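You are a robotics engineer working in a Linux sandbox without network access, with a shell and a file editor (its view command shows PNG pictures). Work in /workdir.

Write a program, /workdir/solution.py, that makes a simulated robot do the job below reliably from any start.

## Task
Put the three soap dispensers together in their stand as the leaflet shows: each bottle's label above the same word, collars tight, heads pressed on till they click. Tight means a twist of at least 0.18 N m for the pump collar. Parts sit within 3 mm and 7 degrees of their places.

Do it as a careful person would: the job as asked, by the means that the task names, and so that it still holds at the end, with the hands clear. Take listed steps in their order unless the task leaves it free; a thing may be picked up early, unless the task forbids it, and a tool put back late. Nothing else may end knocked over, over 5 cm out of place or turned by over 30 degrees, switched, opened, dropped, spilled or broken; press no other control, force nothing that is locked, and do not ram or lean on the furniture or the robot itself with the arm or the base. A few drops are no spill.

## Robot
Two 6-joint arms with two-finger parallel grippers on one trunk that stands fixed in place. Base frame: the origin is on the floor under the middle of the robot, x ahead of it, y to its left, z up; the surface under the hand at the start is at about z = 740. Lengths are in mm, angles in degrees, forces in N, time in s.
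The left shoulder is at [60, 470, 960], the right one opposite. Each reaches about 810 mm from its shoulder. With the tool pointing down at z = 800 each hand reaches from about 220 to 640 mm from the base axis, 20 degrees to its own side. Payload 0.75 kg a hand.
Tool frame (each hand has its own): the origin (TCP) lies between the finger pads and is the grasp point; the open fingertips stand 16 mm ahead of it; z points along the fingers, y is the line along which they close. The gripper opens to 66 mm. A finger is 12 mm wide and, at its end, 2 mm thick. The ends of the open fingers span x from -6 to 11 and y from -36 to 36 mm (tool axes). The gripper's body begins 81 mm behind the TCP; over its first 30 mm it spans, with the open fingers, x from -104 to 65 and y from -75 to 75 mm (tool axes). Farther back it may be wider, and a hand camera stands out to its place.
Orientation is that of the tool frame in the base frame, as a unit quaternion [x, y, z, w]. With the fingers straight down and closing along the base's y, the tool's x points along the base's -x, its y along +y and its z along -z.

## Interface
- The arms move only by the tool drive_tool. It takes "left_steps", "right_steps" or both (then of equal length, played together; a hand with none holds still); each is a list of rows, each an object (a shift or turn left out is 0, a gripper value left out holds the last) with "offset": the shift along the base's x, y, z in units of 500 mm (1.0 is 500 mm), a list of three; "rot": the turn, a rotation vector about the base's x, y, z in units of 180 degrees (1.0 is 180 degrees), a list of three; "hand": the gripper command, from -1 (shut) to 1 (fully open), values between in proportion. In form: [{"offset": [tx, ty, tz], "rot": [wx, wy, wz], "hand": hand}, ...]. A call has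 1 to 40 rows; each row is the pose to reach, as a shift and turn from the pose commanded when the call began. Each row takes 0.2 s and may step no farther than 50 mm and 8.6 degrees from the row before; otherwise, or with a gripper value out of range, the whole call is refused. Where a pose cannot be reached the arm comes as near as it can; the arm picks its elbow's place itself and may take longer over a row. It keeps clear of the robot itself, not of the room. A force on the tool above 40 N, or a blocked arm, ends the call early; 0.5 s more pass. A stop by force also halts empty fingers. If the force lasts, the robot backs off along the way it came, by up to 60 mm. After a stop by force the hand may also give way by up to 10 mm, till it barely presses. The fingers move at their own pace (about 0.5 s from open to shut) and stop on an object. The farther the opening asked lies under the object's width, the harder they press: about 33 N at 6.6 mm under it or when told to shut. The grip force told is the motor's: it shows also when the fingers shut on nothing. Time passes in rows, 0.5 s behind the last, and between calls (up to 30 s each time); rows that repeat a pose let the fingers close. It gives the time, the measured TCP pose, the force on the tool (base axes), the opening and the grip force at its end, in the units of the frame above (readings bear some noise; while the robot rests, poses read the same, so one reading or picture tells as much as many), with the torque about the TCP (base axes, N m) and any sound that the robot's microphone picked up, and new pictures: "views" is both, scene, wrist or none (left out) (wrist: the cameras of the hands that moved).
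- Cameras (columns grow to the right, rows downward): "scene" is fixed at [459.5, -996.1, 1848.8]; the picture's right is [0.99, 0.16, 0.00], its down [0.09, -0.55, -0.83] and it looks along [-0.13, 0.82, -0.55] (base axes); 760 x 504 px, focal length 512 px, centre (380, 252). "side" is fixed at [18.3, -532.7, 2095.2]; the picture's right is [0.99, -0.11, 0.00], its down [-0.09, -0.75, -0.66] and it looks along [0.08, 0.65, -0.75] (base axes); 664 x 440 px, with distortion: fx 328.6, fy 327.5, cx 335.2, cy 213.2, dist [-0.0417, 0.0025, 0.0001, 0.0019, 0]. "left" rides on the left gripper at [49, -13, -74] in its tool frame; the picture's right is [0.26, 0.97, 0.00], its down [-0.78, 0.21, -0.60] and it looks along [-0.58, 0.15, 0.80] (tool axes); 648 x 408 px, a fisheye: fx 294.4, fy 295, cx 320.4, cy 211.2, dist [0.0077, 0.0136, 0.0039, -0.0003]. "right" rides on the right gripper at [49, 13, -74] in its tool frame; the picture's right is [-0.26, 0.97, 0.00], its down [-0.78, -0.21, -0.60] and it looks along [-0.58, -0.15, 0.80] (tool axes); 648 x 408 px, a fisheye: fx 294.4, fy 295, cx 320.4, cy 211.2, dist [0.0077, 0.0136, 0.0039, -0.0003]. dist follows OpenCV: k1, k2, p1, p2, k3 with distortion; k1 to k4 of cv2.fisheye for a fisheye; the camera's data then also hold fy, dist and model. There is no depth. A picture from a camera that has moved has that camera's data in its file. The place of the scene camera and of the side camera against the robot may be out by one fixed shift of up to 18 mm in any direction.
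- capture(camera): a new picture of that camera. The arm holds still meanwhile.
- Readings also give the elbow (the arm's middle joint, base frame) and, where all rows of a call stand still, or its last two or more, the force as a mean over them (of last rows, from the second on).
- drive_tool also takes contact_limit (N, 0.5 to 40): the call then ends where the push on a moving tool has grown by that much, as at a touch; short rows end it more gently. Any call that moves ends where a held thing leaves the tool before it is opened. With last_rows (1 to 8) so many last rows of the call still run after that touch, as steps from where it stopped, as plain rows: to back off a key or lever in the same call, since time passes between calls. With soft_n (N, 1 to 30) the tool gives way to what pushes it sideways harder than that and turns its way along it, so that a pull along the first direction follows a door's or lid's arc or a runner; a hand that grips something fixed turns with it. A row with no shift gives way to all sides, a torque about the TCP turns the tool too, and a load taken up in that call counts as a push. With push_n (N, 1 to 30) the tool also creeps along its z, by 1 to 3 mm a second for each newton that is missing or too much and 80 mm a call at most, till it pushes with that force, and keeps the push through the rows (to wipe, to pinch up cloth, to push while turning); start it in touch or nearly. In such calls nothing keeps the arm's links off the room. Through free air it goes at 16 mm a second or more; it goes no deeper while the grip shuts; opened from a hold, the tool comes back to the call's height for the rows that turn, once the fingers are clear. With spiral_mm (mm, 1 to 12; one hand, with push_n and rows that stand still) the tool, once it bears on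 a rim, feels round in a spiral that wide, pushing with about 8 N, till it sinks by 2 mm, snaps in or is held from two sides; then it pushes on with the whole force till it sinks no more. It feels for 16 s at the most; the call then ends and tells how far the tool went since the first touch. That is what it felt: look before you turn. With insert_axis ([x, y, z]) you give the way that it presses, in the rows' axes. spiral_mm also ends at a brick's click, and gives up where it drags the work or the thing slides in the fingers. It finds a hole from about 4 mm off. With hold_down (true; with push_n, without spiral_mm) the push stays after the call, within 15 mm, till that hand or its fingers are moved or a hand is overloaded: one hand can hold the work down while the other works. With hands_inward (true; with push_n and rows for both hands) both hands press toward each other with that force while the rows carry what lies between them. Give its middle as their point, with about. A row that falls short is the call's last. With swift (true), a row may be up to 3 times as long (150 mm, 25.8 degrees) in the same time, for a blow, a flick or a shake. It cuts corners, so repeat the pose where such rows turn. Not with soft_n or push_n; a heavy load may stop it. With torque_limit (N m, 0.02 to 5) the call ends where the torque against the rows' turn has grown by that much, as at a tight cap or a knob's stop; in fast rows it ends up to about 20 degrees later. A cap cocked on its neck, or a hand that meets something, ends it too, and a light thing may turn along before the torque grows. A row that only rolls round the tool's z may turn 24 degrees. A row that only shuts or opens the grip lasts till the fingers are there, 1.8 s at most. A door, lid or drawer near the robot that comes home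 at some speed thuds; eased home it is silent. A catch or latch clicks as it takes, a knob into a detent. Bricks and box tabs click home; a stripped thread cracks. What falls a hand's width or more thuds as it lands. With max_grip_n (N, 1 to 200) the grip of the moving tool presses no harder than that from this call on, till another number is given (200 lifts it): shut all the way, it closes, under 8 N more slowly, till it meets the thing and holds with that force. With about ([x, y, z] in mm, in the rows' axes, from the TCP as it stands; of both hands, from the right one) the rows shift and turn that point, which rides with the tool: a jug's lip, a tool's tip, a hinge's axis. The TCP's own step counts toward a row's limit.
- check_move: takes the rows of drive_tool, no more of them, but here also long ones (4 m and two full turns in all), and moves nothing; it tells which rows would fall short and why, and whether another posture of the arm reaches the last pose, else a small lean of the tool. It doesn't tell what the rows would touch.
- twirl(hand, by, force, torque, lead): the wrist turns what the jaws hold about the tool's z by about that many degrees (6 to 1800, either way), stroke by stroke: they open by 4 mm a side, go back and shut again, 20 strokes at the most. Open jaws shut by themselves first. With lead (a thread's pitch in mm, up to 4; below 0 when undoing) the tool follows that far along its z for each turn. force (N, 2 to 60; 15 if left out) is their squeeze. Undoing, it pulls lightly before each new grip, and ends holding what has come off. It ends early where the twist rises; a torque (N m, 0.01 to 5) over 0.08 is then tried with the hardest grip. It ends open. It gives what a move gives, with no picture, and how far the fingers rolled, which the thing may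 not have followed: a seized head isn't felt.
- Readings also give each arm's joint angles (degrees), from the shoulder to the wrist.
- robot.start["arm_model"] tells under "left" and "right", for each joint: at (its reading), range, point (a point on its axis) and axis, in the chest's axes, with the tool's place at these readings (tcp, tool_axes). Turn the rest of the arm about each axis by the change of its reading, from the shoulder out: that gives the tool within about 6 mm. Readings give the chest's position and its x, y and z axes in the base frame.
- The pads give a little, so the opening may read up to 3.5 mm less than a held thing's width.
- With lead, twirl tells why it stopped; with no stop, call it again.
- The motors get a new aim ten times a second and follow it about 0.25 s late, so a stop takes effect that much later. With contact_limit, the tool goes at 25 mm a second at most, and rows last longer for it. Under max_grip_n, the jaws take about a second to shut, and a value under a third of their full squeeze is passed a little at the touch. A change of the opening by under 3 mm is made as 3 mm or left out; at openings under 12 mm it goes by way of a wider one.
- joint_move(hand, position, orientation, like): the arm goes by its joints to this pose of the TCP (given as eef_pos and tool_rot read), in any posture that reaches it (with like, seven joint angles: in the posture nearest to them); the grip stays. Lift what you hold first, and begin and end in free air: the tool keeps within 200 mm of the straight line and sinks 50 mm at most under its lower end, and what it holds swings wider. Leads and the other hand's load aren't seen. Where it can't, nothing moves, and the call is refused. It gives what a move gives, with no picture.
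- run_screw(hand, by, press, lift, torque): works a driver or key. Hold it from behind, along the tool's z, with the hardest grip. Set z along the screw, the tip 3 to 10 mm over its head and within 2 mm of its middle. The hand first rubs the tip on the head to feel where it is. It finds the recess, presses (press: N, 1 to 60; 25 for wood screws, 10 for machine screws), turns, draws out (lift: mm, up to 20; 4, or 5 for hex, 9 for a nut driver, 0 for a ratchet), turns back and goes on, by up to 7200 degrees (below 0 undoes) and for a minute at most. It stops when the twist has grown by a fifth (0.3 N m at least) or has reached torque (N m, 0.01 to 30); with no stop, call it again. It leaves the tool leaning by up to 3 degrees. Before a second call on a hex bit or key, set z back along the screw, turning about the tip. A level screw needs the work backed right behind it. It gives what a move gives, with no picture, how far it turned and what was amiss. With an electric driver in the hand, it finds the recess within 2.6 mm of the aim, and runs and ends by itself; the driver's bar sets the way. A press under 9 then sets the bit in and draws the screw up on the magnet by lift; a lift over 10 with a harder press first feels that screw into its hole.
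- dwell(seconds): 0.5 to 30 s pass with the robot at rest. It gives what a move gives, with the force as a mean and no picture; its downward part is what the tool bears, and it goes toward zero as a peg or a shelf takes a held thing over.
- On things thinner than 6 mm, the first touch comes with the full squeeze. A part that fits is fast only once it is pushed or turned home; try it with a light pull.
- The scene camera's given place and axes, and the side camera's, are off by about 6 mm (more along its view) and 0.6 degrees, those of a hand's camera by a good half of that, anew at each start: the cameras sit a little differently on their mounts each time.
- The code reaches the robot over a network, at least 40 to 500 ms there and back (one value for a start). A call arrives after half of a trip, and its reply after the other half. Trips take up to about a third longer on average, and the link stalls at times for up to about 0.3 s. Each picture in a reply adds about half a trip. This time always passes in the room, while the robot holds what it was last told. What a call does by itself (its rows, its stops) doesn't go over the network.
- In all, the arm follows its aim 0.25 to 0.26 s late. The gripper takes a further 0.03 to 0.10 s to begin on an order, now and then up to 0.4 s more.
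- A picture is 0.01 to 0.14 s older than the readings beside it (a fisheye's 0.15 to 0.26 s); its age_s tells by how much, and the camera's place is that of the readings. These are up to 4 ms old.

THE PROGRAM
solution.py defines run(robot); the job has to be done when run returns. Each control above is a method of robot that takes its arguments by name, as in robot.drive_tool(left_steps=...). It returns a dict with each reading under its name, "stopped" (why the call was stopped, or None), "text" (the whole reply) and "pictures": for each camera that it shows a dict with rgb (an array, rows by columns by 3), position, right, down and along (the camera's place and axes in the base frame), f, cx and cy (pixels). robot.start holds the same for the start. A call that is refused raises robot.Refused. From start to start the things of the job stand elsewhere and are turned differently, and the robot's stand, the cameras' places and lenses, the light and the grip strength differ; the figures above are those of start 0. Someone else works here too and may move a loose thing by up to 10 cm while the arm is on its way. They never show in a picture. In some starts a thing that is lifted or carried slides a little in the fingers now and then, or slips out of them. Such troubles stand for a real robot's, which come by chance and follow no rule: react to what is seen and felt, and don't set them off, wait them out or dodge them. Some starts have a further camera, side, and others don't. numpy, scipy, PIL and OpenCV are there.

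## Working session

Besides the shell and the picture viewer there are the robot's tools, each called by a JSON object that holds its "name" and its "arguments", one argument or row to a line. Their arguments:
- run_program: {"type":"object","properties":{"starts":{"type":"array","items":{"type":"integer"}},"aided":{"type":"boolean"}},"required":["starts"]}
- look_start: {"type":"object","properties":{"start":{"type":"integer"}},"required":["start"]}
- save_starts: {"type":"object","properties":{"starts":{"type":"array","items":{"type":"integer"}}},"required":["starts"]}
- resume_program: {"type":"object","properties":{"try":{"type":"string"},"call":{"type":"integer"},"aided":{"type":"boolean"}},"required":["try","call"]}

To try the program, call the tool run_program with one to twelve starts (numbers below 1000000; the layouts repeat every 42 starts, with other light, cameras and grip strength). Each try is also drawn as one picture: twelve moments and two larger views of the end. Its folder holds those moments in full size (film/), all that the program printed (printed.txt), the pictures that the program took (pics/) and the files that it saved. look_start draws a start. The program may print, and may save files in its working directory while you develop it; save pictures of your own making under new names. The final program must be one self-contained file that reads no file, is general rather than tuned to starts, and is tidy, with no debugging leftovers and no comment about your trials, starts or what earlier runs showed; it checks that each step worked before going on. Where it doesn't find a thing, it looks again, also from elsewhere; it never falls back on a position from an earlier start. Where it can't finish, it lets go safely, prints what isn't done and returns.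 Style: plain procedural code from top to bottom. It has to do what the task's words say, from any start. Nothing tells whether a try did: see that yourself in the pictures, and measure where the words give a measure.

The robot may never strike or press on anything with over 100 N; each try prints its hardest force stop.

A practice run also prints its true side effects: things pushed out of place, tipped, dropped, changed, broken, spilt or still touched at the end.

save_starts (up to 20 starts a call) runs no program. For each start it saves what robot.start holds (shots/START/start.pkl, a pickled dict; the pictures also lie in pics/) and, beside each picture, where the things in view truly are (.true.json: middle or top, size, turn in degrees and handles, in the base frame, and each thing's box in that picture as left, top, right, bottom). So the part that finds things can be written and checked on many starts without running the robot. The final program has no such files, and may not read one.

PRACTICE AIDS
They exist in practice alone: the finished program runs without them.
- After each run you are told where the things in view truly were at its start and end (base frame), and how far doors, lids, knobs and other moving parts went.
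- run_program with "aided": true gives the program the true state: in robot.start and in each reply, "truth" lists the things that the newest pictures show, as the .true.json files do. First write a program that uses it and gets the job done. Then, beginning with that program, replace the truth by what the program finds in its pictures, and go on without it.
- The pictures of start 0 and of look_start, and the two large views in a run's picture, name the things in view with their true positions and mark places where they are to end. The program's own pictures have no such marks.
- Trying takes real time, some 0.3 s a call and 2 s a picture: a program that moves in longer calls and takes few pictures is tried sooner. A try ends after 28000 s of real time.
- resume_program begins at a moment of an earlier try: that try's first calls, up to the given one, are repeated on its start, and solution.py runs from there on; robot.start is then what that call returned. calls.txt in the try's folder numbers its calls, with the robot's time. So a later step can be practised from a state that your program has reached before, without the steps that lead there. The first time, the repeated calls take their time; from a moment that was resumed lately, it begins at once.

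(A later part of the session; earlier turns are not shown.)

{"name": "run_program", "arguments": {
  "starts": [108,150,43,85,74,116],
  "aided": true
}}

```text
start 108: the program crashed; ended at 255 s after 87 calls; force stops 0; side effects: sd collar0 is still touched; picture: runs/012_start108/film.png
truly, at the start (base frame, mm): dispenser stand middle [476.0, 330.0, 769.0], turned -84.0 degrees; blue dispenser bottle middle [612.0, 440.0, 805.0], turned -28.0 degrees; neck seal middle [502.0, 568.0, 756.0], turned -58.0 degrees; soap pump middle [543.0, 27.0, 816.0], turned -90.0 degrees; pump spring middle [652.0, 265.0, 748.0], turned 20.0 degrees; green dispenser bottle middle [584.0, 659.0, 805.0], turned 22.0 degrees; neck seal middle [387.0, 412.0, 756.0], turned 21.0 degrees; soap pump middle [543.0, -28.0, 816.0], turned -90.0 degrees; pump spring middle [464.0, 15.0, 760.0], turned -34.0 degrees; orange dispenser bottle middle [318.0, 532.0, 805.0], turned 128.0 degrees; neck seal middle [295.0, 468.0, 756.0], turned 120.0 degrees; soap pump middle [543.0, -83.0, 816.0], turned -90.0 degrees; pump collar middle [306.0, 258.0, 761.0], turned 100.0 degrees; pump head middle [376.0, 101.0, 762.0], turned 133.0 degrees; pump collar middle [322.0, 166.0, 761.0], turned 79.0 degrees; pump head middle [655.0, -112.0, 750.0], turned 10.0 degrees
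truly, at the end (base frame, mm): dispenser stand middle [477.0, 330.0, 769.0], turned -84.0 degrees; blue dispenser bottle middle [494.0, 235.0, 823.0], turned -84.0 degrees; pump spring middle [652.0, 265.0, 748.0], turned 20.0 degrees; green dispenser bottle middle [584.0, 659.0, 805.0], turned 22.0 degrees; soap pump middle [543.0, -28.0, 816.0], turned -90.0 degrees; pump spring middle [464.0, 15.0, 760.0], turned -34.0 degrees; orange dispenser bottle middle [318.0, 532.0, 805.0], turned 128.0 degrees; soap pump middle [543.0, -83.0, 816.0], turned -90.0 degrees; pump collar middle [503.0, 229.0, 875.0], turned 113.0 degrees; pump head middle [376.0, 101.0, 762.0], turned 133.0 degrees; pump collar middle [322.0, 166.0, 761.0], turned 79.0 degrees; pump head middle [655.0, -112.0, 750.0], turned 10.0 degrees; pump collar middle [346.0, 608.0, 761.0], turned 87.0 degrees; pump head middle [455.0, 115.0, 762.0], turned -95.0 degrees; dispenser board middle [444.0, 262.0, 746.0], turned -90.0 degrees; soap dispenser leaflet middle [769.0, 280.0, 873.0], turned -90.0 degrees
Traceback (most recent call last):
  File "solution.py", line 991, in run
    try: work(begin(robot))
         ~~~~^^^^^^^^^^^^^^
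  File "solution.py", line 1004, in work
    if kind=='collar': twist(t,st,variant)
                       ~~~~~^^^^^^^^^^^^^^
  File "solution.py", line 980, in twist
    log(' roll %.0f'%total,place_of(h,pt)-c,o[h+'_wrist_torque'],o[h+'_ft_force'],extra(o),truth_of(t))
                                                                                           ~~~~~~~~^^^
  File "solution.py", line 891, in truth_of
    c=[u for u in S['robot'].truth or [] if from_truth(u)['kind']==t['kind']]
                                            ~~~~~~~~~~^^^
  File "solution.py", line 862, in from_truth
    k=[v for n,v in KIND.items() if n in t['name']][0]; p=np.array(t['centre'],float); p[2]=t['foot_top_z'][0] if k!='pump' else t['foot_top_z'][1]-31
      ~~~~~~~~~~~~~~~~~~~~~~~~~~~~~~~~~~~~~~~~~~~~~^^^
IndexError: list index out of range

start 150: the program ran to its end; ended at 286 s after 126 calls; force stops 0; side effects: none; picture: runs/012_start150/film.png
truly, at the start (base frame, mm): dispenser stand middle [476.0, 330.0, 769.0], turned -84.0 degrees; blue dispenser bottle middle [612.0, 440.0, 805.0], turned -28.0 degrees; soap pump middle [543.0, 27.0, 816.0], turned -90.0 degrees; pump spring middle [652.0, 265.0, 748.0], turned 20.0 degrees; green dispenser bottle middle [584.0, 659.0, 805.0], turned 22.0 degrees; neck seal middle [387.0, 412.0, 756.0], turned 21.0 degrees; soap pump middle [543.0, -28.0, 816.0], turned -90.0 degrees; pump spring middle [464.0, 15.0, 760.0], turned -34.0 degrees; orange dispenser bottle middle [318.0, 532.0, 805.0], turned 128.0 degrees; neck seal middle [295.0, 468.0, 756.0], turned 120.0 degrees; soap pump middle [543.0, -83.0, 816.0], turned -90.0 degrees; pump spring middle [617.0, 131.0, 760.0], turned 172.0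 degrees; pump collar middle [306.0, 258.0, 761.0], turned 100.0 degrees; pump head middle [376.0, 101.0, 762.0], turned 133.0 degrees; pump collar middle [322.0, 166.0, 761.0], turned 79.0 degrees; pump head middle [655.0, -112.0, 750.0], turned 10.0 degrees
truly, at the end (base frame, mm): dispenser stand middle [477.0, 330.0, 769.0], turned -84.0 degrees; blue dispenser bottle middle [612.0, 440.0, 805.0], turned -28.0 degrees; neck seal middle [502.0, 568.0, 756.0], turned -58.0 degrees; soap pump middle [485.0, 241.0, 854.0], turned 51.0 degrees; pump spring middle [652.0, 265.0, 748.0], turned 20.0 degrees; green dispenser bottle middle [584.0, 659.0, 805.0], turned 22.0 degrees; soap pump middle [543.0, -28.0, 816.0], turned -90.0 degrees; pump spring middle [426.0, 244.0, 760.0], turned 167.0 degrees; orange dispenser bottle middle [486.0, 241.0, 817.0], turned -84.0 degrees; neck seal middle [295.0, 468.0, 756.0], turned 120.0 degrees; soap pump middle [543.0, -83.0, 816.0], turned -90.0 degrees; pump spring middle [617.0, 131.0, 760.0], turned 172.0 degrees; pump collar middle [486.0, 241.0, 871.0], turned 109.0 degrees; pump head middle [376.0, 101.0, 762.0], turned 133.0 degrees; pump collar middle [322.0, 166.0, 761.0], turned 79.0 degrees; pump head middle [655.0, -112.0, 750.0], turned 10.0 degrees

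start 43: the program ran to its end; ended at 299 s after 130 calls; force stops 0; side effects: none; picture: runs/012_start43/film.png
truly, at the start (base frame, mm): dispenser stand middle [466.0, 189.0, 769.0], turned -101.0 degrees; blue dispenser bottle middle [587.0, 471.0, 805.0], turned -105.0 degrees; neck seal middle [440.0, 383.0, 756.0], turned 101.0 degrees; soap pump middle [549.0, -55.0, 816.0], turned -90.0 degrees; pump spring middle [384.0, -196.0, 760.0], turned 96.0 degrees; green dispenser bottle middle [608.0, 681.0, 765.0], turned -81.0 degrees; neck seal middle [405.0, 567.0, 756.0], turned -101.0 degrees; soap pump middle [549.0, -110.0, 816.0], turned -90.0 degrees; pump spring middle [579.0, 94.0, 760.0], turned -23.0 degrees; orange dispenser bottle middle [374.0, 397.0, 805.0], turned -17.0 degrees; neck seal middle [286.0, 359.0, 756.0], turned 156.0 degrees; soap pump middle [549.0, -165.0, 816.0], turned -90.0 degrees; pump collar middle [468.0, 558.0, 761.0], turned 134.0 degrees; pump head middle [596.0, 253.0, 762.0], turned 79.0 degrees; pump collar middle [331.0, 484.0, 761.0], turned 120.0 degrees; pump head middle [329.0, -174.0, 762.0], turned -24.0 degrees
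truly, at the end (base frame, mm): dispenser stand middle [466.0, 189.0, 769.0], turned -101.0 degrees; blue dispenser bottle middle [456.0, 106.0, 823.0], turned -101.0 degrees; neck seal middle [440.0, 383.0, 756.0], turned 101.0 degrees; soap pump middle [549.0, -55.0, 816.0], turned -90.0 degrees; pump spring middle [384.0, -196.0, 760.0], turned 96.0 degrees; green dispenser bottle middle [608.0, 681.0, 765.0], turned -81.0 degrees; soap pump middle [549.0, -110.0, 816.0], turned -90.0 degrees; pump spring middle [486.0, -105.0, 760.0], turned -99.0 degrees; orange dispenser bottle middle [374.0, 397.0, 805.0], turned -17.0 degrees; neck seal middle [286.0, 359.0, 756.0], turned 156.0 degrees; soap pump middle [461.0, 111.0, 860.0], turned -20.0 degrees; pump spring middle [623.0, -49.0, 760.0], turned -152.0 degrees; pump collar middle [464.0, 113.0, 876.0], turned 65.0 degrees; pump head middle [596.0, 253.0, 762.0], turned 79.0 degrees; pump collar middle [331.0, 484.0, 761.0], turned 120.0 degrees; pump head middle [329.0, -174.0, 762.0], turned -24.0 degrees
failed spring

start 85: the program ran to its end; ended at 152 s after 53 calls; force stops 0; side effects: none; picture: runs/012_start85/film.png
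truly, at the start (base frame, mm): dispenser stand middle [466.0, 189.0, 769.0], turned -101.0 degrees; blue dispenser bottle middle [587.0, 471.0, 805.0], turned -105.0 degrees; neck seal middle [440.0, 383.0, 756.0], turned 101.0 degrees; soap pump middle [549.0, -55.0, 816.0], turned -90.0 degrees; pump spring middle [384.0, -196.0, 760.0], turned 96.0 degrees; green dispenser bottle middle [608.0, 680.0, 765.0], turned -81.0 degrees; neck seal middle [405.0, 567.0, 756.0], turned -101.0 degrees; soap pump middle [549.0, -110.0, 816.0], turned -90.0 degrees; pump spring middle [579.0, 94.0, 760.0], turned -23.0 degrees; orange dispenser bottle middle [374.0, 397.0, 805.0], turned -17.0 degrees; neck seal middle [286.0, 359.0, 756.0], turned 156.0 degrees; soap pump middle [549.0, -165.0, 816.0], turned -90.0 degrees; pump spring middle [623.0, -49.0, 760.0], turned -152.0 degrees; pump collar middle [468.0, 558.0, 761.0], turned 134.0 degrees; pump head middle [596.0, 253.0, 762.0], turned 79.0 degrees; pump collar middle [331.0, 484.0, 761.0], turned 120.0 degrees
truly, at the end (base frame, mm): dispenser stand middle [467.0, 190.0, 769.0], turned -101.0 degrees; blue dispenser bottle middle [452.0, 108.0, 822.0], turned -101.0 degrees; neck seal middle [440.0, 383.0, 756.0], turned 101.0 degrees; soap pump middle [549.0, -55.0, 816.0], turned -90.0 degrees; pump spring middle [384.0, -196.0, 760.0], turned 96.0 degrees; green dispenser bottle middle [608.0, 680.0, 765.0], turned -81.0 degrees; neck seal middle [381.0, 164.0, 756.0], turned 111.0 degrees; soap pump middle [549.0, -110.0, 816.0], turned -90.0 degrees; pump spring middle [579.0, 94.0, 760.0], turned -23.0 degrees; orange dispenser bottle middle [374.0, 397.0, 805.0], turned -17.0 degrees; neck seal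 middle [286.0, 359.0, 756.0], turned 156.0 degrees; soap pump middle [375.0, 89.0, 775.0], turned -142.0 degrees; pump spring middle [623.0, -49.0, 760.0], turned -152.0 degrees; pump collar middle [468.0, 558.0, 761.0], turned 134.0 degrees; pump head middle [596.0, 253.0, 762.0], turned 79.0 degrees; pump collar middle [331.0, 484.0, 761.0], turned 120.0 degrees
failed pump

start 74: the program ran to its end; ended at 152 s after 50 calls; force stops 0; side effects: none; picture: runs/012_start74/film.png
truly, at the start (base frame, mm): dispenser stand middle [417.0, 202.0, 769.0], turned 5.0 degrees; blue dispenser bottle middle [618.0, 381.0, 805.0], turned 62.0 degrees; neck seal middle [490.0, 459.0, 756.0], turned -38.0 degrees; soap pump middle [561.0, -66.0, 816.0], turned -90.0 degrees; pump spring middle [655.0, 295.0, 748.0], turned 86.0 degrees; green dispenser bottle middle [347.0, 436.0, 805.0], turned 93.0 degrees; neck seal middle [546.0, 605.0, 756.0], turned 100.0 degrees; soap pump middle [562.0, -121.0, 816.0], turned -90.0 degrees; pump spring middle [401.0, 71.0, 760.0], turned -176.0 degrees; orange dispenser bottle middle [422.0, 564.0, 805.0], turned 145.0 degrees; neck seal middle [312.0, 117.0, 756.0], turned 120.0 degrees; soap pump middle [562.0, -176.0, 816.0], turned -90.0 degrees; pump spring middle [439.0, -298.0, 748.0], turned -35.0 degrees; pump collar middle [516.0, 335.0, 761.0], turned 6.0 degrees; pump head middle [615.0, 68.0, 762.0], turned 162.0 degrees; pump collar middle [310.0, 33.0, 761.0], turned -36.0 degrees
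truly, at the end (base frame, mm): dispenser stand middle [417.0, 202.0, 769.0], turned 5.0 degrees; blue dispenser bottle middle [618.0, 381.0, 805.0], turned 62.0 degrees; neck seal middle [490.0, 459.0, 756.0], turned -38.0 degrees; soap pump middle [561.0, -66.0, 816.0], turned -90.0 degrees; pump spring middle [655.0, 295.0, 748.0], turned 86.0 degrees; green dispenser bottle middle [327.0, 195.0, 817.0], turned 4.0 degrees; neck seal middle [424.0, 200.0, 768.0], turned -158.0 degrees; soap pump middle [335.0, 101.0, 761.0], turned -34.0 degrees; pump spring middle [401.0, 71.0, 760.0], turned -176.0 degrees; orange dispenser bottle middle [422.0, 564.0, 805.0], turned 145.0 degrees; neck seal middle [312.0, 117.0, 756.0], turned 120.0 degrees; soap pump middle [562.0, -176.0, 816.0], turned -90.0 degrees; pump spring middle [439.0, -298.0, 748.0], turned -35.0 degrees; pump collar middle [516.0, 335.0, 761.0], turned 6.0 degrees; pump head middle [615.0, 68.0, 762.0], turned 162.0 degrees; pump collar middle [310.0, 33.0, 761.0], turned -36.0 degrees
failed pump

start 116: the program ran to its end; ended at 177 s after 57 calls; force stops 0; side effects: none; picture: runs/012_start116/film.png
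truly, at the start (base frame, mm): dispenser stand middle [417.0, 202.0, 769.0], turned 5.0 degrees; blue dispenser bottle middle [618.0, 381.0, 805.0], turned 62.0 degrees; neck seal middle [490.0, 459.0, 756.0], turned -38.0 degrees; soap pump middle [561.0, -65.0, 816.0], turned -90.0 degrees; pump spring middle [655.0, 295.0, 748.0], turned 86.0 degrees; green dispenser bottle middle [347.0, 436.0, 805.0], turned 93.0 degrees; neck seal middle [546.0, 605.0, 756.0], turned 100.0 degrees; soap pump middle [562.0, -120.0, 816.0], turned -90.0 degrees; pump spring middle [401.0, 71.0, 760.0], turned -176.0 degrees; orange dispenser bottle middle [422.0, 564.0, 805.0], turned 145.0 degrees; neck seal middle [312.0, 117.0, 756.0], turned 120.0 degrees; soap pump middle [562.0, -175.0, 816.0], turned -90.0 degrees; pump spring middle [439.0, -298.0, 748.0], turned -35.0 degrees; pump collar middle [516.0, 335.0, 761.0], turned 6.0 degrees; pump head middle [615.0, 68.0, 762.0], turned 162.0 degrees; pump collar middle [310.0, 33.0, 761.0], turned -36.0 degrees
truly, at the end (base frame, mm): dispenser stand middle [417.0, 202.0, 769.0], turned 5.0 degrees; blue dispenser bottle middle [618.0, 381.0, 805.0], turned 62.0 degrees; neck seal middle [490.0, 459.0, 756.0], turned -38.0 degrees; soap pump middle [561.0, -65.0, 816.0], turned -90.0 degrees; pump spring middle [655.0, 295.0, 748.0], turned 86.0 degrees; green dispenser bottle middle [327.0, 194.0, 817.0], turned 5.0 degrees; neck seal middle [327.0, 195.0, 869.0], turned 15.0 degrees; soap pump middle [562.0, -120.0, 816.0], turned -90.0 degrees; pump spring middle [401.0, 71.0, 760.0], turned -176.0 degrees; orange dispenser bottle middle [422.0, 564.0, 805.0], turned 145.0 degrees; neck seal middle [312.0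, 117.0, 756.0], turned 120.0 degrees; soap pump middle [340.0, 102.0, 761.0], turned 19.0 degrees; pump spring middle [439.0, -298.0, 748.0], turned -35.0 degrees; pump collar middle [516.0, 335.0, 761.0], turned 6.0 degrees; pump head middle [615.0, 68.0, 762.0], turned 162.0 degrees; pump collar middle [310.0, 33.0, 761.0], turned -36.0 degrees
failed pump
```

```bash
cd /workdir; for s in 150 108 43; do echo == $s; cat runs/012_start$s/dev.txt | cut -c1-260; done
```

```text
== 150
10 52s shift [-1.92 -1.9  -1.16]
11 66s variant 1
12 72s look bottle left tilt 0 [ 1.46  0.2  -1.09] 0.59
14 75s settle 1 [ 0.71  0.54 -0.35]
15 76s grip 48.9 33.0 []
17 86s in hand [-0.02  0.46  0.03] [-0.33 -0.25 -0.18] 0.66 176 ([486.0, 213.0], -85.0, 1, [800.0, 907.0])
17 86s target stand [ 0.62  0.24 -0.94] 0.65 35
18 88s  across [-0.68  0.64 -3.68] elbow 79
19 89s  stage 26 [0.39 0.04 0.38] 0 [0.39 0.04 0.38] [5.4, -3.3, 1.5] [ 0.1   0.48  0.08 -0.06 -0.04 -0.01] []
20 91s  stage 2 [0.01 0.25 0.85] 0 [0.01 0.25 0.85] [3.4, -1.5, 3.8] [-0.02  1.15 -0.03  0.38  0.28 -0.69] []
22 94s RELEASED bottle ([486.0, 240.0], -83.0, 0, [764.0, 871.0]) seen [ 0.7  -0.57  0.14] 0.6 0.69 []
23 100s look seal left tilt 0 [ 0.75 -0.46 -0.27] 0.68
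25 103s settle 1 [-1.33  0.61 -0.53]
26 104s grip 23.1 11.7 []
27 108s in hand [ 0.31 -0.16  0.84] [-0.22  0.08  0.15] 0.69 94 ([509.0, 233.0], 13.0, 1, [877.0, 886.0])
27 108s target bottle [-0.84 -0.61 -0.89] 0.73 128
28 110s  across [ 3.43  0.29 -2.72] elbow 79
29 110s  stage 9.5 [-0.14  0.59 -1.28] 0 [-0.14  0.59 -1.28] [12.6, -6.6, -0.9] [ 0.08 -0.52  0.13  0.12 -0.04 -0.12] []
30 112s  stage 1.5 [-1.45  0.21  0.29] 0 [-1.45  0.21  0.29] [1.8, -1.1, 3.6] [-0.13  1.17 -0.15  0.02  0.21  0.23] []
32 115s RELEASED seal ([486.0, 241.0], 12.0, 0, [865.0, 874.0]) seen [0.39 0.33 1.06] 0.7 0.66 []
33 123s look pump left tilt 35 [ 1.02  0.57 -0.36] 0.62
35 126s settle 1 [ 0.61  0.2  -1.28]
36 128s grip 10.1 32.7 []
39 139s in hand [-0.19 -0.46  0.25] [-0.44 -0.97 -0.73] 0.66 26 ([485.0, 241.0], 51.0, 1, [875.0, 981.0])
39 139s target seal [0. 0. 0.] 0.00 0
40 140s  across [ 1.23 -1.96  0.31] elbow 52
42 142s  stage 78 [-0.03  0.81 -2.81] 1 [ 1.05 -0.09 -0.64] [-10.6, 11.0, -3.5] [ 0.12 -0.37 -0.4   0.12  0.14  0.04] []
45 147s  stage 29 [-2.16  2.13 -9.83] 2 [ 0.55 -0.15  1.36] [-10.4, 9.7, -1.9] [ 0.12 -0.16 -0.17 -0.1  -0.03  0.1 ] []
46 149s  stage 2 [-0.37  0.66  0.27] 0 [-0.37  0.66  0.27] [6.0, -8.7, 13.5] [-0.11  0.07  1.39  0.64 -1.33  0.08] []
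48 152s RELEASED pump ([486.0, 242.0], 51.0, 0, [802.0, 907.0]) seen [ 0.25  0.64 -0.2 ] 2.6 0.69 []
49 158s look collar left tilt 0 [ 0.98 -0.53 -0.48] 0.60
53 163s settle 3 [ 0.37  0.03 -0.32]
54 164s grip 33.0 33.1 []
55 168s in hand [-1.53  0.16  0.53] [-0.04 -0.04  1.07] 0.57 129 ([510.0, 230.0], 121.0, 1, [912.0, 930.0])
55 168s target pump [-0.05  0.24  0.29] 0.72 194
56 170s  across [ 1.62 -0.04 -2.81] elbow 75
57 171s  stage 33 [-1.14  0.22 -0.84] 0 [-1.14  0.22 -0.84] [1.0, -0.8, 3.6] [-0.09  0.88  0.13  0.08 -0.04 -0.12] []
59 173s  stage 22.5 [-1.45  0.68 -0.24] 1 [-0.17  0.16 -1.78] [1.9, -0.4, 3.5] [-0.12  0.92 -0.23  0.12  0.14 -0.12] []
60 175s  stage 8 [-1.65  0.47 -0.15] 0 [-1.65  0.47 -0.15] [-6.4, 3.6, 3.2] [-0.15  1.37 -0.58  0.11  0.71 -0.01] []
62 178s RELEASED collar ([486.0, 240.0], 122.0, 0, [868.0, 886.0]) seen [ 0.58 -1.4   5.48] 0.4 0.63 []
67 190s  grip 33.0 [ 0.77 -0.28  0.69]
69 193s  roll 160 [ 0.62 -0.94 -2.23] [-0.18, -0.23, 0.05] [-2.1, 0.8, 8.8] [] ([485.0, 241.0], -40.0, 0, [866.0, 885.0])
70 195s  roll 317 [ 0.03 -1.08 -4.73] [-0.09, 0.3, 0.11] [6.7, -5.2, 10.9] [] ([486.0, 240.0], 160.0, 0, [865.0, 883.0])
75 203s  grip 33.2 [-0.74  0.6  -3.18]
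77 207s  roll 477 [-1.29  1.11 -4.14] [-0.27, -0.18, 0.09] [-7.0, 4.9, 4.6] [] ([483.0, 244.0], 1.0, 2, [864.0, 884.0])
78 209s  roll 634 [-1.82 -1.09 -7.91] [0.07, 0.08, 0.05] [7.8, -4.6, 8.4] [] ([485.0, 240.0], -157.0, 0, [863.0, 881.0])
83 217s  grip 32.3 [0.44 0.35 0.34]
85 220s  roll 735 [-3.01 -3.76 -1.86] [0.15, 0.27, -0.18] [0.8, -1.5, 1.1] ['stopped in row 7 (left hand): the torque grew by the amount asked; the commanded pose is now the measured one'] ([490.0, 242.0], 109.0, 3, [862.0, 882.0])
87 222s  tighten 8.4 -2.004148874098334 [0.39, 0.27, 0.1] []
88 224s  tighten 10.8 0.0 [-0.06, -0.15, -0.02] ['stopped in row 3 (left hand): the held thing left the tool; the commanded pose is now the measured one']
90 227s TWISTED ([499.0, 243.0], 108.0, 8, [862.0, 885.0]) [-1.48  0.08 -2.69] 0.25027802673276367
91 232s look spring left tilt 12 [-0.22  0.01 -0.56] 0.56
96 238s settle 4 [-0.06  0.89 -0.79]
97 240s grip 16.8 9.9 []
98 243s in hand [0.24 0.17 1.18] [ 0.06  0.4  -0.01] 0.59 59 ([508.0, 228.0], 2.0, 0, [917.0, 933.0])
98 243s target collar [ 5.13 -0.1   1.83] 0.37 116
99 245s  across [-0.25 -1.28 -1.39] elbow 88
100 246s  stage 29 [0.01 0.32 0.9 ] 0 [0.01 0.32 0.9 ] [2.9, -2.3, 3.3] [-0.04  0.62 -0.07 -0.12 -0.04  0.04] []
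105 251s  stage 19 [-3.25  0.72 -3.12] 4 [-0.06 -1.01 -0.12] [-3.3, 0.7, 0.1] [-0.12  0.68 -0.34 -0.06  0.14  0.12] []
106 253s  stage 3 [-0.12 -0.36  2.86] 0 [-0.12 -0.36  2.86] [0.1, -1.3, 8.5] [-0.04  1.12  0.48 -0.17 -0.3  -0.23] []
108 256s RELEASED spring ([486.0, 242.0], 10.0, 8, [883.0, 901.0]) seen [ 2.46 -0.59 -2.98] 0.8 0.59 []
109 260s look head left tilt 0 [ 0.53 -0.1  -0.53] 0.60
112 264s settle 2 [-0.49  0.27 -1.26]
113 265s grip 24.4 33.0 []
114 268s in hand [-0.96  0.24  1.38] [ 0.21  0.52 -0.41] 0.64 148 ([376.0, 101.0], 133.0, 0, [752.0, 773.0])
114 268s target collar [ 1.22 -0.68 -0.05] 0.36 94
115 270s  across [-0.67 -0.71  0.98] elbow 74
117 272s  stage 14 [-1.    0.31 -0.35] 1 [-0.28  0.23 -1.07] [-1.8, 1.0, 2.7] [ 0.06  0.96 -0.22 -0.12  0.01 -0.01] ['heard: thud']
118 273s  stage 6 [0.33 0.05 6.38] 0 [0.33 0.05 6.38] [3.9, -1.9, 13.6] [ 0.08  1.64  0.26 -0.   -0.07  0.09] []
119 274s  press 6 [ 0.07  0.14 12.28] [7.3, -4.0, 14.7] [] ([376.0, 101.0], 133.0, 0, [752.0, 773.0])
120 276s  press 12 [-0.27  0.28 12.38] [0.5, 1.3, 15.5] [] ([376.0, 101.0], 133.0, 0, [752.0, 773.0])
121 277s  press 18 [-0.11  0.32 12.38] [8.5, -4.4, 23.4] [] ([376.0, 101.0], 133.0, 0, [752.0, 773.0])
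122 279s  press 24 [ 0.31  0.07 11.87] [10.2, -6.2, 28.0] [] ([376.0, 101.0], 133.0, 0, [752.0, 773.0])
123 281s  press 30 [ 1.18  0.09 10.59] [14.9, -7.1, 31.5] [] ([376.0, 101.0], 133.0, 0, [752.0, 773.0])
125 284s RELEASED head ([376.0, 101.0], 133.0, 0, [752.0, 773.0]) seen [-0.19 -2.19  3.97] 1.6 0.21 ['heard: thud']
== 108
10 60s shift [-2.58 -1.96  0.1 ]
11 74s variant 0
12 79s look bottle left tilt 0 [ 0.44  0.75 -0.73] 0.60
14 83s settle 1 [-0.77  0.02 -1.66]
15 85s grip 49.0 29.1 []
16 90s in hand [-0.28 -0.25  0.65] [ 0.22  0.89 -0.26] 0.60 175 ([488.0, 210.0], -83.0, 0, [802.0, 909.0])
16 90s target stand [ 0.75 -1.7  -0.77] 0.58 37
17 92s  across [-0.86  0.74 -3.46] elbow 81
18 93s  stage 26 [0.11 0.71 1.22] 0 [0.11 0.71 1.22] [1.2, 0.0, 1.8] [ 0.12  0.65 -0.05 -0.12 -0.04 -0.12] []
19 96s  stage 2 [0.18 2.56 1.18] 0 [0.18 2.56 1.18] [3.3, -1.2, 4.1] [ 0.31  1.28 -0.18  0.02  0.22  0.15] []
21 100s RELEASED bottle ([487.0, 240.0], -84.0, 0, [764.0, 871.0]) seen [ 1.    1.66 -1.18] 0.9 0.66 []
22 106s look seal left tilt 0 [ 1.46  0.31 -0.25] 0.67
26 113s settle 3 [ 0.15 -0.03 -0.23]
27 115s grip 23.0 14.3 []
28 118s in hand [-0.17 -0.13  0.85] [-0.02 -0.2   0.22] 0.74 93 ([509.0, 234.0], 13.0, 1, [877.0, 886.0])
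28 118s target bottle [-0.62 -0.86 -0.07] 0.69 133
29 121s  across [ 1.06  0.23 -5.23] elbow 78
32 125s  stage 9.5 [ 0.69 -0.82  1.33] 2 [0.03 0.15 1.02] [6.8, -4.2, -3.5] [ 0.03 -0.77  0.48 -0.12  0.02  0.04] []
33 126s  stage 1.5 [0.28 0.65 0.56] 0 [0.28 0.65 0.56] [1.3, -1.2, 3.7] [ 0.2   1.01  0.17 -0.15  0.14  0.04] []
35 130s RELEASED seal ([487.0, 241.0], 13.0, 0, [865.0, 874.0]) seen [0.27 0.62 0.02] 0.3 0.81 []
36 139s look pump left tilt 35 [ 0.79  0.26 -0.26] 0.65
38 142s settle 1 [ 0.33 -0.44 -0.95]
39 144s grip 10.1 28.8 []
41 151s in hand [-0.19 -0.71  0.15] [-0.15 -0.76 -0.92] 0.53 30 ([485.0, 238.0], -158.0, 2, [891.0, 997.0])
41 151s target seal [0. 0. 0.] 0.00 0
42 152s  across [ 0.15  1.35 -6.31] elbow 61
43 154s  stage 78 [ 0.27 -0.22 -1.04] 0 [ 0.27 -0.22 -1.04] [19.4, -4.5, 0.9] [ 0.12 -0.96  0.5  -0.12 -0.14 -0.08] []
45 158s  stage 29 [-1.19  0.12  0.34] 1 [-0.5  -0.28 -1.78] [1.0, -0.3, 3.0] [-0.08  0.93 -0.19 -0.12  0.14  0.12] []
46 161s  stage 2 [-0.34 -0.15  1.47] 0 [-0.34 -0.15  1.47] [4.3, -2.0, 6.8] [ 0.02  1.29 -0.25 -0.26  0.33 -0.03] []
48 164s RELEASED pump ([485.0, 241.0], -159.0, 0, [802.0, 907.0]) seen [-1.64  0.2  -0.4 ] 1.8 0.66 []
49 172s look collar left tilt 0 [ 1.6  -1.1  -0.89] 0.48
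50 175s settle 0 [0.1  0.19 1.65]
51 177s grip 32.9 28.5 []
52 181s in hand [-1.09  0.02  0.5 ] [ 0.06  0.04 -0.06] 0.60 132 ([512.0, 227.0], 122.0, 0, [911.0, 929.0])
52 181s target pump [ 0.95 -0.47  0.71] 0.70 193
53 184s  across [ 4.36 -1.26 -0.5 ] elbow 73
54 186s  stage 33 [-0.39 -0.73  0.49] 0 [-0.39 -0.73  0.49] [1.7, -0.8, 3.7] [-0.12  0.95  0.26 -0.09 -0.04  0.07] []
59 192s  stage 22.5 [-1.38 -0.4  -0.02] 4 [-0.41  0.06 -0.77] [-8.9, 4.4, -2.0] [-0.12  0.74 -0.5   0.12  0.14 -0.12] []
60 194s  stage 8 [-0.79  0.31  1.15] 0 [-0.79  0.31  1.15] [2.9, -1.8, 5.2] [-0.1   1.05  0.22  0.08 -0.15 -0.09] []
62 198s RELEASED collar ([485.0, 241.0], 122.0, 0, [868.0, 886.0]) seen [0.16 0.22 6.14] 0.4 0.64 []
68 213s  grip 32.9 [ 2.52 -1.55  4.74]
70 217s  roll 160 [-0.89  0.87  2.82] [-0.21, -0.21, 0.07] [-10.8, 6.7, 3.0] [] ([486.0, 241.0], -39.0, 0, [867.0, 885.0])
71 219s  roll 316 [ 2.72 -0.32 -0.21] [0.11, 0.03, 0.0] [7.7, -3.6, 5.5] [] ([486.0, 240.0], 161.0, 0, [865.0, 883.0])
76 230s  grip 33.4 [ 0.31 -0.17  0.32]
78 234s  roll 477 [-1.2   0.87 -2.67] [-0.17, -0.28, 0.07] [-8.2, 5.3, 3.6] [] ([484.0, 241.0], 5.0, 1, [864.0, 883.0])
79 238s  roll 633 [-0.03  0.54 -9.31] [0.05, -0.09, 0.04] [9.2, -5.1, 2.3] [] ([485.0, 241.0], -143.0, 0, [863.0, 881.0])
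84 248s  grip 33.4 [ 2.47 -1.32  1.21]
86 253s  roll 794 [-3.74  2.23 -5.77] [0.06, -0.18, -0.07] [-13.0, 6.2, 12.1] [] ([501.0, 230.0], 113.0, 11, [862.0, 888.0])
== 43
10 54s shift [-1.75  1.59  0.73]
11 68s variant 2
12 72s look bottle left tilt 0 [-0.71  0.06 -0.59] 0.65
14 76s settle 1 [ 0.28  0.27 -0.32]
15 77s grip 48.9 33.1 []
16 82s in hand [-1.99 -0.1  -1.14] [ 0.12 -0.44 -0.51] 0.67 177 ([478.0, 100.0], -100.0, 2, [786.0, 895.0])
16 82s target stand [-0.15 -0.24  0.31] 0.63 178
17 84s  across [-1.97  0.87 -7.65] elbow 59
21 89s  stage 26 [-0.18 -1.12 -0.13] 3 [-0.53  0.71  0.21] [7.3, -7.4, -3.0] [-0.1  -0.86  0.38  0.12 -0.14 -0.05] []
22 91s  stage 2 [0.52 0.12 2.  ] 0 [0.52 0.12 2.  ] [-0.8, 1.4, 3.2] [ 0.01  1.07  0.32 -0.02 -0.11  0.42] []
24 94s RELEASED bottle ([449.0, 101.0], -101.0, 0, [764.0, 871.0]) seen [ 0.84  0.22 -0.65] 0.5 0.72 []
25 100s look seal left tilt 0 [-0.38  0.06 -0.15] 0.70
30 107s settle 4 [-0.28 -0.23 -0.24]
31 109s grip 23.2 11.8 []
32 114s in hand [-0.98 -0.02 -0.57] [-0.23 -0.57 -0.16] 0.72 92 ([471.0, 90.0], -157.0, 1, [877.0, 887.0])
32 114s target bottle [-0.51  0.36 -1.15] 0.71 124
33 116s  across [-1.82  3.48 -8.08] elbow 60
36 119s  stage 9.5 [-1.96  0.34 -3.66] 2 [-0.35 -0.55 -0.15] [1.0, -1.1, -5.0] [-0.08 -0.43 -0.5  -0.12  0.14  0.  ] []
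37 120s  stage 1.5 [-0.72  0.67  1.51] 0 [-0.72  0.67  1.51] [-6.5, 5.7, 1.8] [ 0.09  1.31 -0.22 -0.08  0.23  0.05] []
39 123s RELEASED seal ([449.0, 102.0], -155.0, 0, [865.0, 874.0]) seen [0.58 0.01 1.22] 0.8 0.81 []
41 138s look pump right tilt 45 [ 0.84  0.45 -0.22] 0.63
44 141s settle 2 [-0.61  0.39 -1.7 ]
45 143s grip 10.0 33.0 []
47 149s in hand [-1.62 -0.3  -0.35] [ 0.   -1.27 -0.  ] 0.48 21 ([446.0, 103.0], -25.0, 1, [885.0, 991.0])
47 149s target seal [0. 0. 0.] 0.00 0
48 150s  across [  0.68  -0.55 -11.38] elbow 49
50 152s  stage 78 [-0.04 -1.37 -3.56] 1 [-0.02 -1.03  0.08] [1.4, 3.2, -5.8] [ 0.12 -0.75 -0.5  -0.12  0.14  0.12] []
55 159s  stage 29 [-1.96 -0.58  1.64] 4 [ 0.14 -0.05  0.25] [-7.7, -14.8, -0.9] [-0.12  0.85 -0.36  0.12 -0.   -0.12] []
56 162s  stage 2 [ 0.11 -0.79  1.39] 0 [ 0.11 -0.79  1.39] [-1.6, -4.6, 3.0] [ 0.16  0.95  0.5  -0.53 -0.41  0.67] []
58 165s RELEASED pump ([449.0, 100.0], -25.0, 0, [802.0, 907.0]) seen [ 1.15 -0.13  2.21] 2.8 0.62 []
60 179s look collar left tilt 0 [-0.42  0.05 -0.36] 0.70
64 184s settle 3 [ 0.97 -0.98  0.01]
65 185s grip 32.7 32.8 []
66 190s in hand [ 0.87  0.16 -0.22] [-0.24 -0.64 -0.04] 0.62 132 ([466.0, 89.0], 78.0, 1, [911.0, 930.0])
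66 190s target pump [-0.75 -1.89 -0.66] 0.69 168
67 192s  across [ 0.61  2.2  -9.15] elbow 49
71 196s  stage 33 [-0.05  1.55 -2.58] 3 [-0.42  0.21  0.65] [0.5, 0.6, -6.2] [ 0.12 -0.72 -0.28 -0.12 -0.14  0.09] []
74 200s  stage 22.5 [-1.48  0.31  0.12] 2 [-0.25 -0.46 -0.58] [-10.9, 10.4, -2.5] [-0.12  0.55 -0.37 -0.12  0.13  0.12] []
75 202s  stage 8 [-1.24  1.14 -2.06] 0 [-1.24  1.14 -2.06] [1.3, -1.8, 3.3] [-0.08  1.1  -0.53 -0.17  0.47  0.05] []
77 205s RELEASED collar ([448.0, 101.0], 78.0, 0, [868.0, 886.0]) seen [-0.74  1.23  4.29] 0.8 0.67 []
83 218s  grip 32.9 [-0.46  0.78  0.45]
85 222s  roll 160 [ 0.4   1.69 -2.96] [0.07, -0.16, 0.04] [-4.7, 5.5, 10.1] [] ([450.0, 101.0], -82.0, 1, [866.0, 885.0])
86 224s  roll 317 [ 1.2   0.94 -6.44] [-0.01, 0.37, 0.09] [9.9, -10.4, 11.8] [] ([449.0, 101.0], 115.0, 0, [865.0, 883.0])
91 233s  grip 32.1 [ -1.21  -0.44 -16.21]
93 236s  roll 412 [  0.42   1.61 -18.63] [0.21, 0.36, -0.07] [10.7, -11.2, 5.5] ['stopped in row 6 (left hand): the torque grew by the amount asked; the commanded pose is now the measured one'] ([449.0, 101.0], 33.0, 0, [864.0, 883.0])
98 243s  grip 32.1 [-1.23 -0.16 -5.51]
100 247s  roll 572 [-1.88  3.32 -7.95] [0.17, -0.06, 0.02] [-2.9, 2.0, 5.3] [] ([449.0, 102.0], -124.0, 0, [863.0, 881.0])
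101 250s  roll 729 [ -0.03   0.72 -11.03] [0.15, 0.18, 0.06] [12.2, -11.9, 6.1] [] ([448.0, 101.0], 79.0, 0, [862.0, 880.0])
106 258s  grip 32.7 [-0.33 -0.74 -3.29]
108 261s  roll 762 [-0.23 -0.3  -4.34] [0.03, 0.1, -0.15] [0.6, -1.4, -0.2] ['stopped in row 3 (left hand): the torque grew by the amount asked; the commanded pose is now the measured one'] ([449.0, 102.0], 67.0, 1, [862.0, 880.0])
110 263s  tighten 6.6 -3.5672671469476995 [0.28, 0.11, 0.37] []
111 265s  tighten 11.2 -2.323826350341804 [-0.16, -0.06, 0.17] []
112 266s  tighten 10.7 -1.6272997321384253 [0.28, 0.21, 0.04] []
113 268s  tighten 10.7 0.0 [-0.06, -0.09, -0.02] ['stopped in row 3 (left hand): the held thing left the tool; the commanded pose is now the measured one']
115 271s TWISTED ([464.0, 111.0], 66.0, 11, [862.0, 889.0]) [-0.29  0.97  4.16] 0.36485609057983487
116 278s look spring left tilt 24 [-0.12  2.   -0.73] 0.53
118 281s settle 1 [ 1.1  -0.88 -0.06]
119 283s grip 17.0 9.9 []
120 286s in hand [-1.61 -0.15  0.6 ] [-0.39 -0.3   0.8 ] 0.55 53 ([469.0, 83.0], -19.0, 1, [906.0, 922.0])
120 286s target collar [-1.52  1.36 -0.99] 0.23 95
121 288s  across [-0.13 -0.41 -3.89] elbow 84
122 289s  stage 29 [-1.04 -0.27 -1.05] 0 [-1.04 -0.27 -1.05] [9.7, -10.7, -0.7] [-0.12 -0.8   0.23 -0.09 -0.04  0.1 ] []
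127 294s  stage 19 [-0.85  0.68  3.22] 4 [ 0.23 -0.47 -0.16] [-2.6, 2.7, 1.3] [-0.05  0.71 -0.18  0.12 -0.12 -0.12] []
128 296s  stage 3 [-1.51  0.36 -0.59] 0 [-1.51  0.36 -0.59] [0.7, -1.9, 4.8] [-0.25  1.06 -0.16  0.34  0.32 -0.43] []
130 298s RELEASED spring ([486.0, -105.0], -99.0, 90, [748.0, 772.0]) seen [-0.8  -4.39  2.93] 2.8 0.19 []
```

View /workdir/runs/012_start43/film.png

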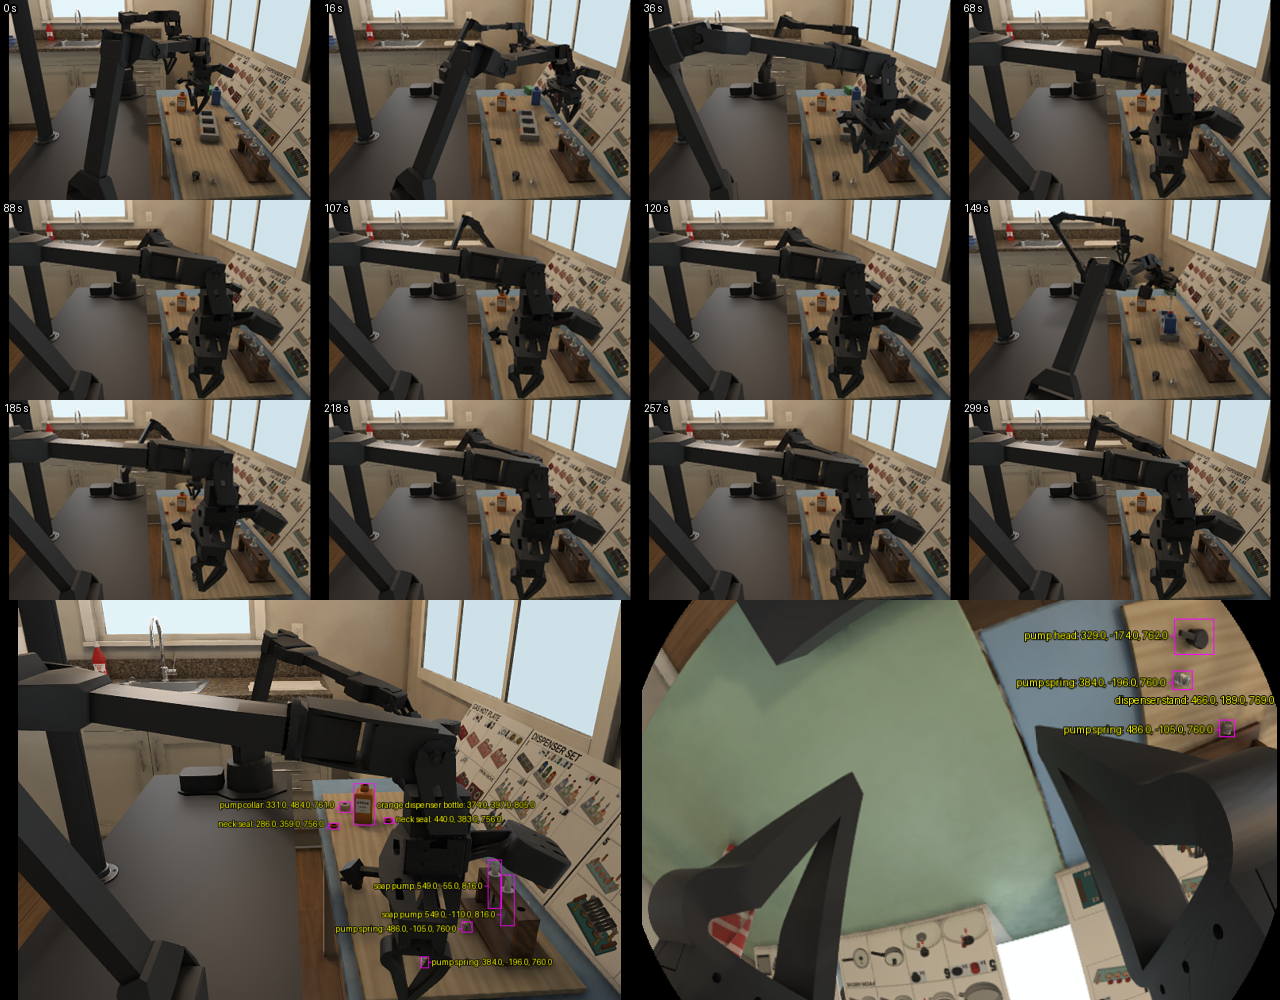

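```bash
cd /workdir; for s in 85 74 116; do echo == $s; cat runs/012_start$s/dev.txt | cut -c1-230; done
```

```text
== 85
10 52s shift [-1.88  0.07  1.95]
11 66s variant 2
12 70s look bottle left tilt 0 [-0.5   0.58 -0.63] 0.63
15 74s settle 2 [ 0.17 -0.77 -0.23]
16 76s grip 49.0 30.2 []
17 81s in hand [-0.64 -0.04 -0.55] [ 0.12 -0.14 -0.35] 0.63 177 ([478.0, 98.0], -100.0, 2, [786.0, 895.0])
17 81s target stand [-0.2  -0.12  0.1 ] 0.62 181
18 83s  across [ 0.38  5.3  -4.82] elbow 60
21 86s  stage 26 [-2.03 -1.23  1.67] 2 [-0.79 -0.21 -0.52] [-8.8, 9.1, -2.1] [-0.12  0.53 -0.5  -0.02  0.14  0.08] []
22 88s  stage 2 [-0.46  0.69  1.01] 0 [-0.46  0.69  1.01] [2.0, -0.2, 4.1] [-0.07  1.07  0.11  0.08 -0.07  0.3 ] []
24 91s RELEASED bottle ([448.0, 101.0], -101.0, 0, [764.0, 871.0]) seen [ 0.26  0.38 -1.17] 0.6 0.69 []
25 97s look seal left tilt 0 [-0.25  0.86 -0.15] 0.67
27 100s settle 1 [ 0.    1.32 -0.49]
28 102s grip 23.0 14.4 []
29 107s in hand [-0.12 -0.05  0.08] [ 0.02 -0.21  0.48] 0.70 94 ([472.0, 88.0], -156.0, 0, [877.0, 886.0])
29 107s target bottle [-0.59  0.51 -0.  ] 0.69 123
30 109s  across [-1.26  1.2  -5.4 ] elbow 59
31 110s  stage 9.5 [ 0.4   0.18 -0.81] 0 [ 0.4   0.18 -0.81] [13.2, -14.1, -1.7] [-0.07 -0.84  0.34  0.12 -0.04 -0.12] []
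32 111s  stage 1.5 [0.37 0.34 1.17] 0 [0.37 0.34 1.17] [-1.9, 1.7, 6.3] [ 0.06  1.31 -0.28  0.05  0.57 -0.21] []
34 114s RELEASED seal ([460.0, 111.0], -163.0, 9, [866.0, 880.0]) seen [2.1  6.19 1.65] 1.9 0.38 []
36 127s look pump right tilt 45 [ 1.61  1.16 -0.12] 0.72
39 131s settle 2 [ 0.88 -0.67 -1.89]
40 132s grip 10.2 30.0 []
42 138s in hand [ 1.64 -0.61 -0.3 ] [ 0.33 -0.19 -0.19] 0.41 41 ([447.0, 99.0], -26.0, 2, [881.0, 986.0])
42 138s target seal [0. 0. 0.] 0.00 0
43 139s  across [-0.4   1.62 -1.34] elbow 47
45 141s  stage 78 [-1.54 -0.9  -4.93] 1 [-0.   -0.59 -1.78] [0.0, 0.9, -6.4] [-0.05 -0.9  -0.5   0.12  0.14 -0.12] []
50 147s  stage 29 [10.37  0.66 25.46] 4 [-11.1   -5.28 -34.88] [2.6, 2.0, 7.7] [-0.12 -0.96 -0.5  -0.12 -0.14 -0.12] []
51 149s  stage 2 [-6.13 -1.17 -6.81] 0 [-6.13 -1.17 -6.81] [1.3, 1.4, 10.5] [-0.43 -0.79 -0.42 -0.62 -0.16  0.66] []
53 152s RELEASED pump ([375.0, 89.0], -142.0, 113, [740.0, 810.0]) seen [-1.63  1.61 -3.53] 6.0 0.32 []
== 74
10 53s shift [ 2.1  -3.31  1.64]
11 67s variant 1
12 70s look bottle left tilt 0 [ 1.22  0.23 -0.46] 0.63
13 73s settle 0 [-1.21  0.45  0.76]
14 75s grip 49.0 33.2 []
15 80s in hand [-0.12  0.13  0.27] [-0.04  0.17  0.05] 0.61 177 ([329.0, 170.0], 5.0, 1, [799.0, 908.0])
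15 80s target stand [ 0.65 -0.24 -0.04] 0.63 182
16 82s  across [ 0.05  0.01 -1.  ] elbow 106
19 85s  stage 26 [ 1.57  0.72 -3.88] 2 [ 0.24 -0.12 -0.19] [-5.9, 6.6, -0.8] [ 0.12 -0.   -0.36 -0.12  0.11  0.12] []
20 88s  stage 2 [-0.81  0.35 -1.45] 0 [-0.81  0.35 -1.45] [2.8, -3.7, 4.6] [-0.09  0.48  0.59  0.13 -0.35 -0.11] []
22 91s RELEASED bottle ([327.0, 196.0], 5.0, 0, [764.0, 871.0]) seen [-0.57  0.18 -1.79] 0.4 0.64 []
23 98s look seal left tilt 0 [ 0.45  0.11 -0.02] 0.70
26 102s settle 2 [-0.54  0.75 -0.43]
27 104s grip 23.1 12.3 []
28 110s in hand [ 0.4  -0.02 -0.31] [-0.22 -0.4   0.24] 0.74 90 ([342.0, 182.0], 17.0, 0, [886.0, 895.0])
28 110s target bottle [-0.5   1.04  0.14] 0.66 122
29 111s  across [ 0.06 -1.02  3.92] elbow 104
30 112s  stage 9.5 [-0.03 -0.33  1.09] 0 [-0.03 -0.33  1.09] [1.2, -0.9, 4.4] [ 0.12  0.88  0.5  -0.12 -0.14 -0.12] []
31 114s  stage 1.5 [ 0.9  -0.99  1.58] 0 [ 0.9  -0.99  1.58] [1.9, -1.7, 5.8] [ 0.18  0.91  0.61 -0.27 -0.13  0.03] []
33 117s RELEASED seal ([339.0, 200.0], 21.0, 7, [866.0, 878.0]) seen [4.71 4.1  4.69] 0.8 0.44 []
35 126s look pump right tilt 45 [-0.86 -0.53 -0.48] 0.59
37 129s settle 1 [0.18 0.89 0.26]
38 130s grip 10.0 33.0 []
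40 137s in hand [0.06 0.18 0.57] [0.26 1.12 1.09] 0.54 24 ([328.0, 193.0], -100.0, 2, [883.0, 989.0])
40 137s target seal [0. 0. 0.] 0.00 0
41 138s  across [ 0.87  0.95 -0.49] elbow 35
42 139s  stage 78 [-0.9   0.49  0.32] 0 [-0.9   0.49  0.32] [10.6, 21.4, 3.4] [ 0.03 -0.3   0.13 -0.07  0.14 -0.06] []
47 146s  stage 29 [-6.47 13.08 43.68] 4 [-0.17  1.61  0.42] [-9.7, -18.1, -0.9] [-0.12 -0.96  0.5   0.12  0.03 -0.12] []
48 148s  stage 2 [ 6.84  3.84 -0.22] 0 [ 6.84  3.84 -0.22] [4.0, 5.4, 11.5] [ 0.33 -0.52  2.55 -0.21 -0.2  -0.03] []
50 152s RELEASED pump ([335.0, 101.0], -34.0, 83, [739.0, 783.0]) seen [-0.2   0.8   4.84] 7.0 0.60 []
== 116
10 56s shift [ 1.7  -2.48  0.63]
11 71s variant 2
12 75s look bottle left tilt 0 [ 0.54 -0.01 -0.72] 0.67
14 79s settle 1 [-0.36  0.61  0.05]
15 81s grip 49.1 25.0 []
16 86s in hand [ 0.05  0.29 -0.45] [-0.14  0.25 -0.43] 0.64 174 ([328.0, 169.0], 5.0, 1, [799.0, 907.0])
16 86s target stand [-0.03  0.32 -1.11] 0.66 181
17 89s  across [-1.09 -0.24  0.55] elbow 107
19 91s  stage 26 [-0.66  1.11 -2.23] 1 [ 0.07 -0.59 -0.59] [-5.9, 6.9, -1.3] [-0.12  0.49 -0.5   0.11  0.14 -0.12] []
20 94s  stage 2 [-0.37  0.18 -0.28] 0 [-0.37  0.18 -0.28] [3.0, -4.4, 4.4] [-0.19  0.75  0.44  0.22 -0.19 -0.46] []
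22 97s RELEASED bottle ([327.0, 195.0], 4.0, 0, [764.0, 871.0]) seen [ 0.61 -1.03  0.09] 0.4 0.67 []
23 104s look seal left tilt 0 [-0.14 -0.28 -0.08] 0.74
27 109s settle 3 [-0.17  0.34 -0.09]
28 111s grip 23.2 12.2 []
29 116s in hand [-0.47  0.15  0.01] [-0.12 -0.12  0.46] 0.71 92 ([342.0, 179.0], 30.0, 0, [886.0, 895.0])
29 116s target bottle [-0.29  0.19  0.1 ] 0.71 129
30 118s  across [-0.25  0.79  2.01] elbow 104
32 121s  stage 9.5 [0.63 0.91 0.17] 1 [-0.1   0.28 -0.56] [1.9, -1.2, 3.7] [ 0.12  0.85  0.22 -0.12 -0.01  0.12] []
33 122s  stage 1.5 [-0.58  0.47  0.63] 0 [-0.58  0.47  0.63] [1.2, -1.6, 3.9] [ 0.16  1.1   0.11 -0.24  0.08  0.12] []
35 125s RELEASED seal ([339.0, 202.0], 28.0, 8, [866.0, 879.0]) seen [4.64 6.25 4.02] 2.1 0.45 []
37 139s look pump right tilt 45 [ 0.16 -0.44 -0.08] 0.69
39 142s settle 1 [-0.54  0.85  0.55]
40 144s grip 10.1 25.1 []
43 158s in hand [ 0.97 -0.1   0.27] [0.17 3.22 0.42] 0.45 26 ([328.0, 190.0], 19.0, 3, [877.0, 984.0])
43 158s target seal [0. 0. 0.] 0.00 0
44 159s  across [-1.53  2.69  3.09] elbow 28
49 165s  stage 78 [ -2.29  -1.06 -10.48] 4 [ 0.31 -1.11 -4.06] [12.5, 25.9, 1.6] [ 0.12 -0.48 -0.5   0.12  0.14  0.12] []
54 172s  stage 29 [-6.1   5.83 24.64] 4 [ -2.76 -10.58 -26.54] [-8.0, -17.8, -1.1] [-0.12 -0.96 -0.5   0.12 -0.14 -0.04] []
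55 174s  stage 2 [ -0.49  -3.11 -11.76] 0 [ -0.49  -3.11 -11.76] [-3.1, -11.0, 9.4] [ 0.32 -0.29  0.89 -0.36 -1.    0.37] []
57 177s RELEASED pump ([340.0, 102.0], 19.0, 83, [738.0, 784.0]) seen [-0.39  1.41 -0.89] 12.2 0.69 []
```

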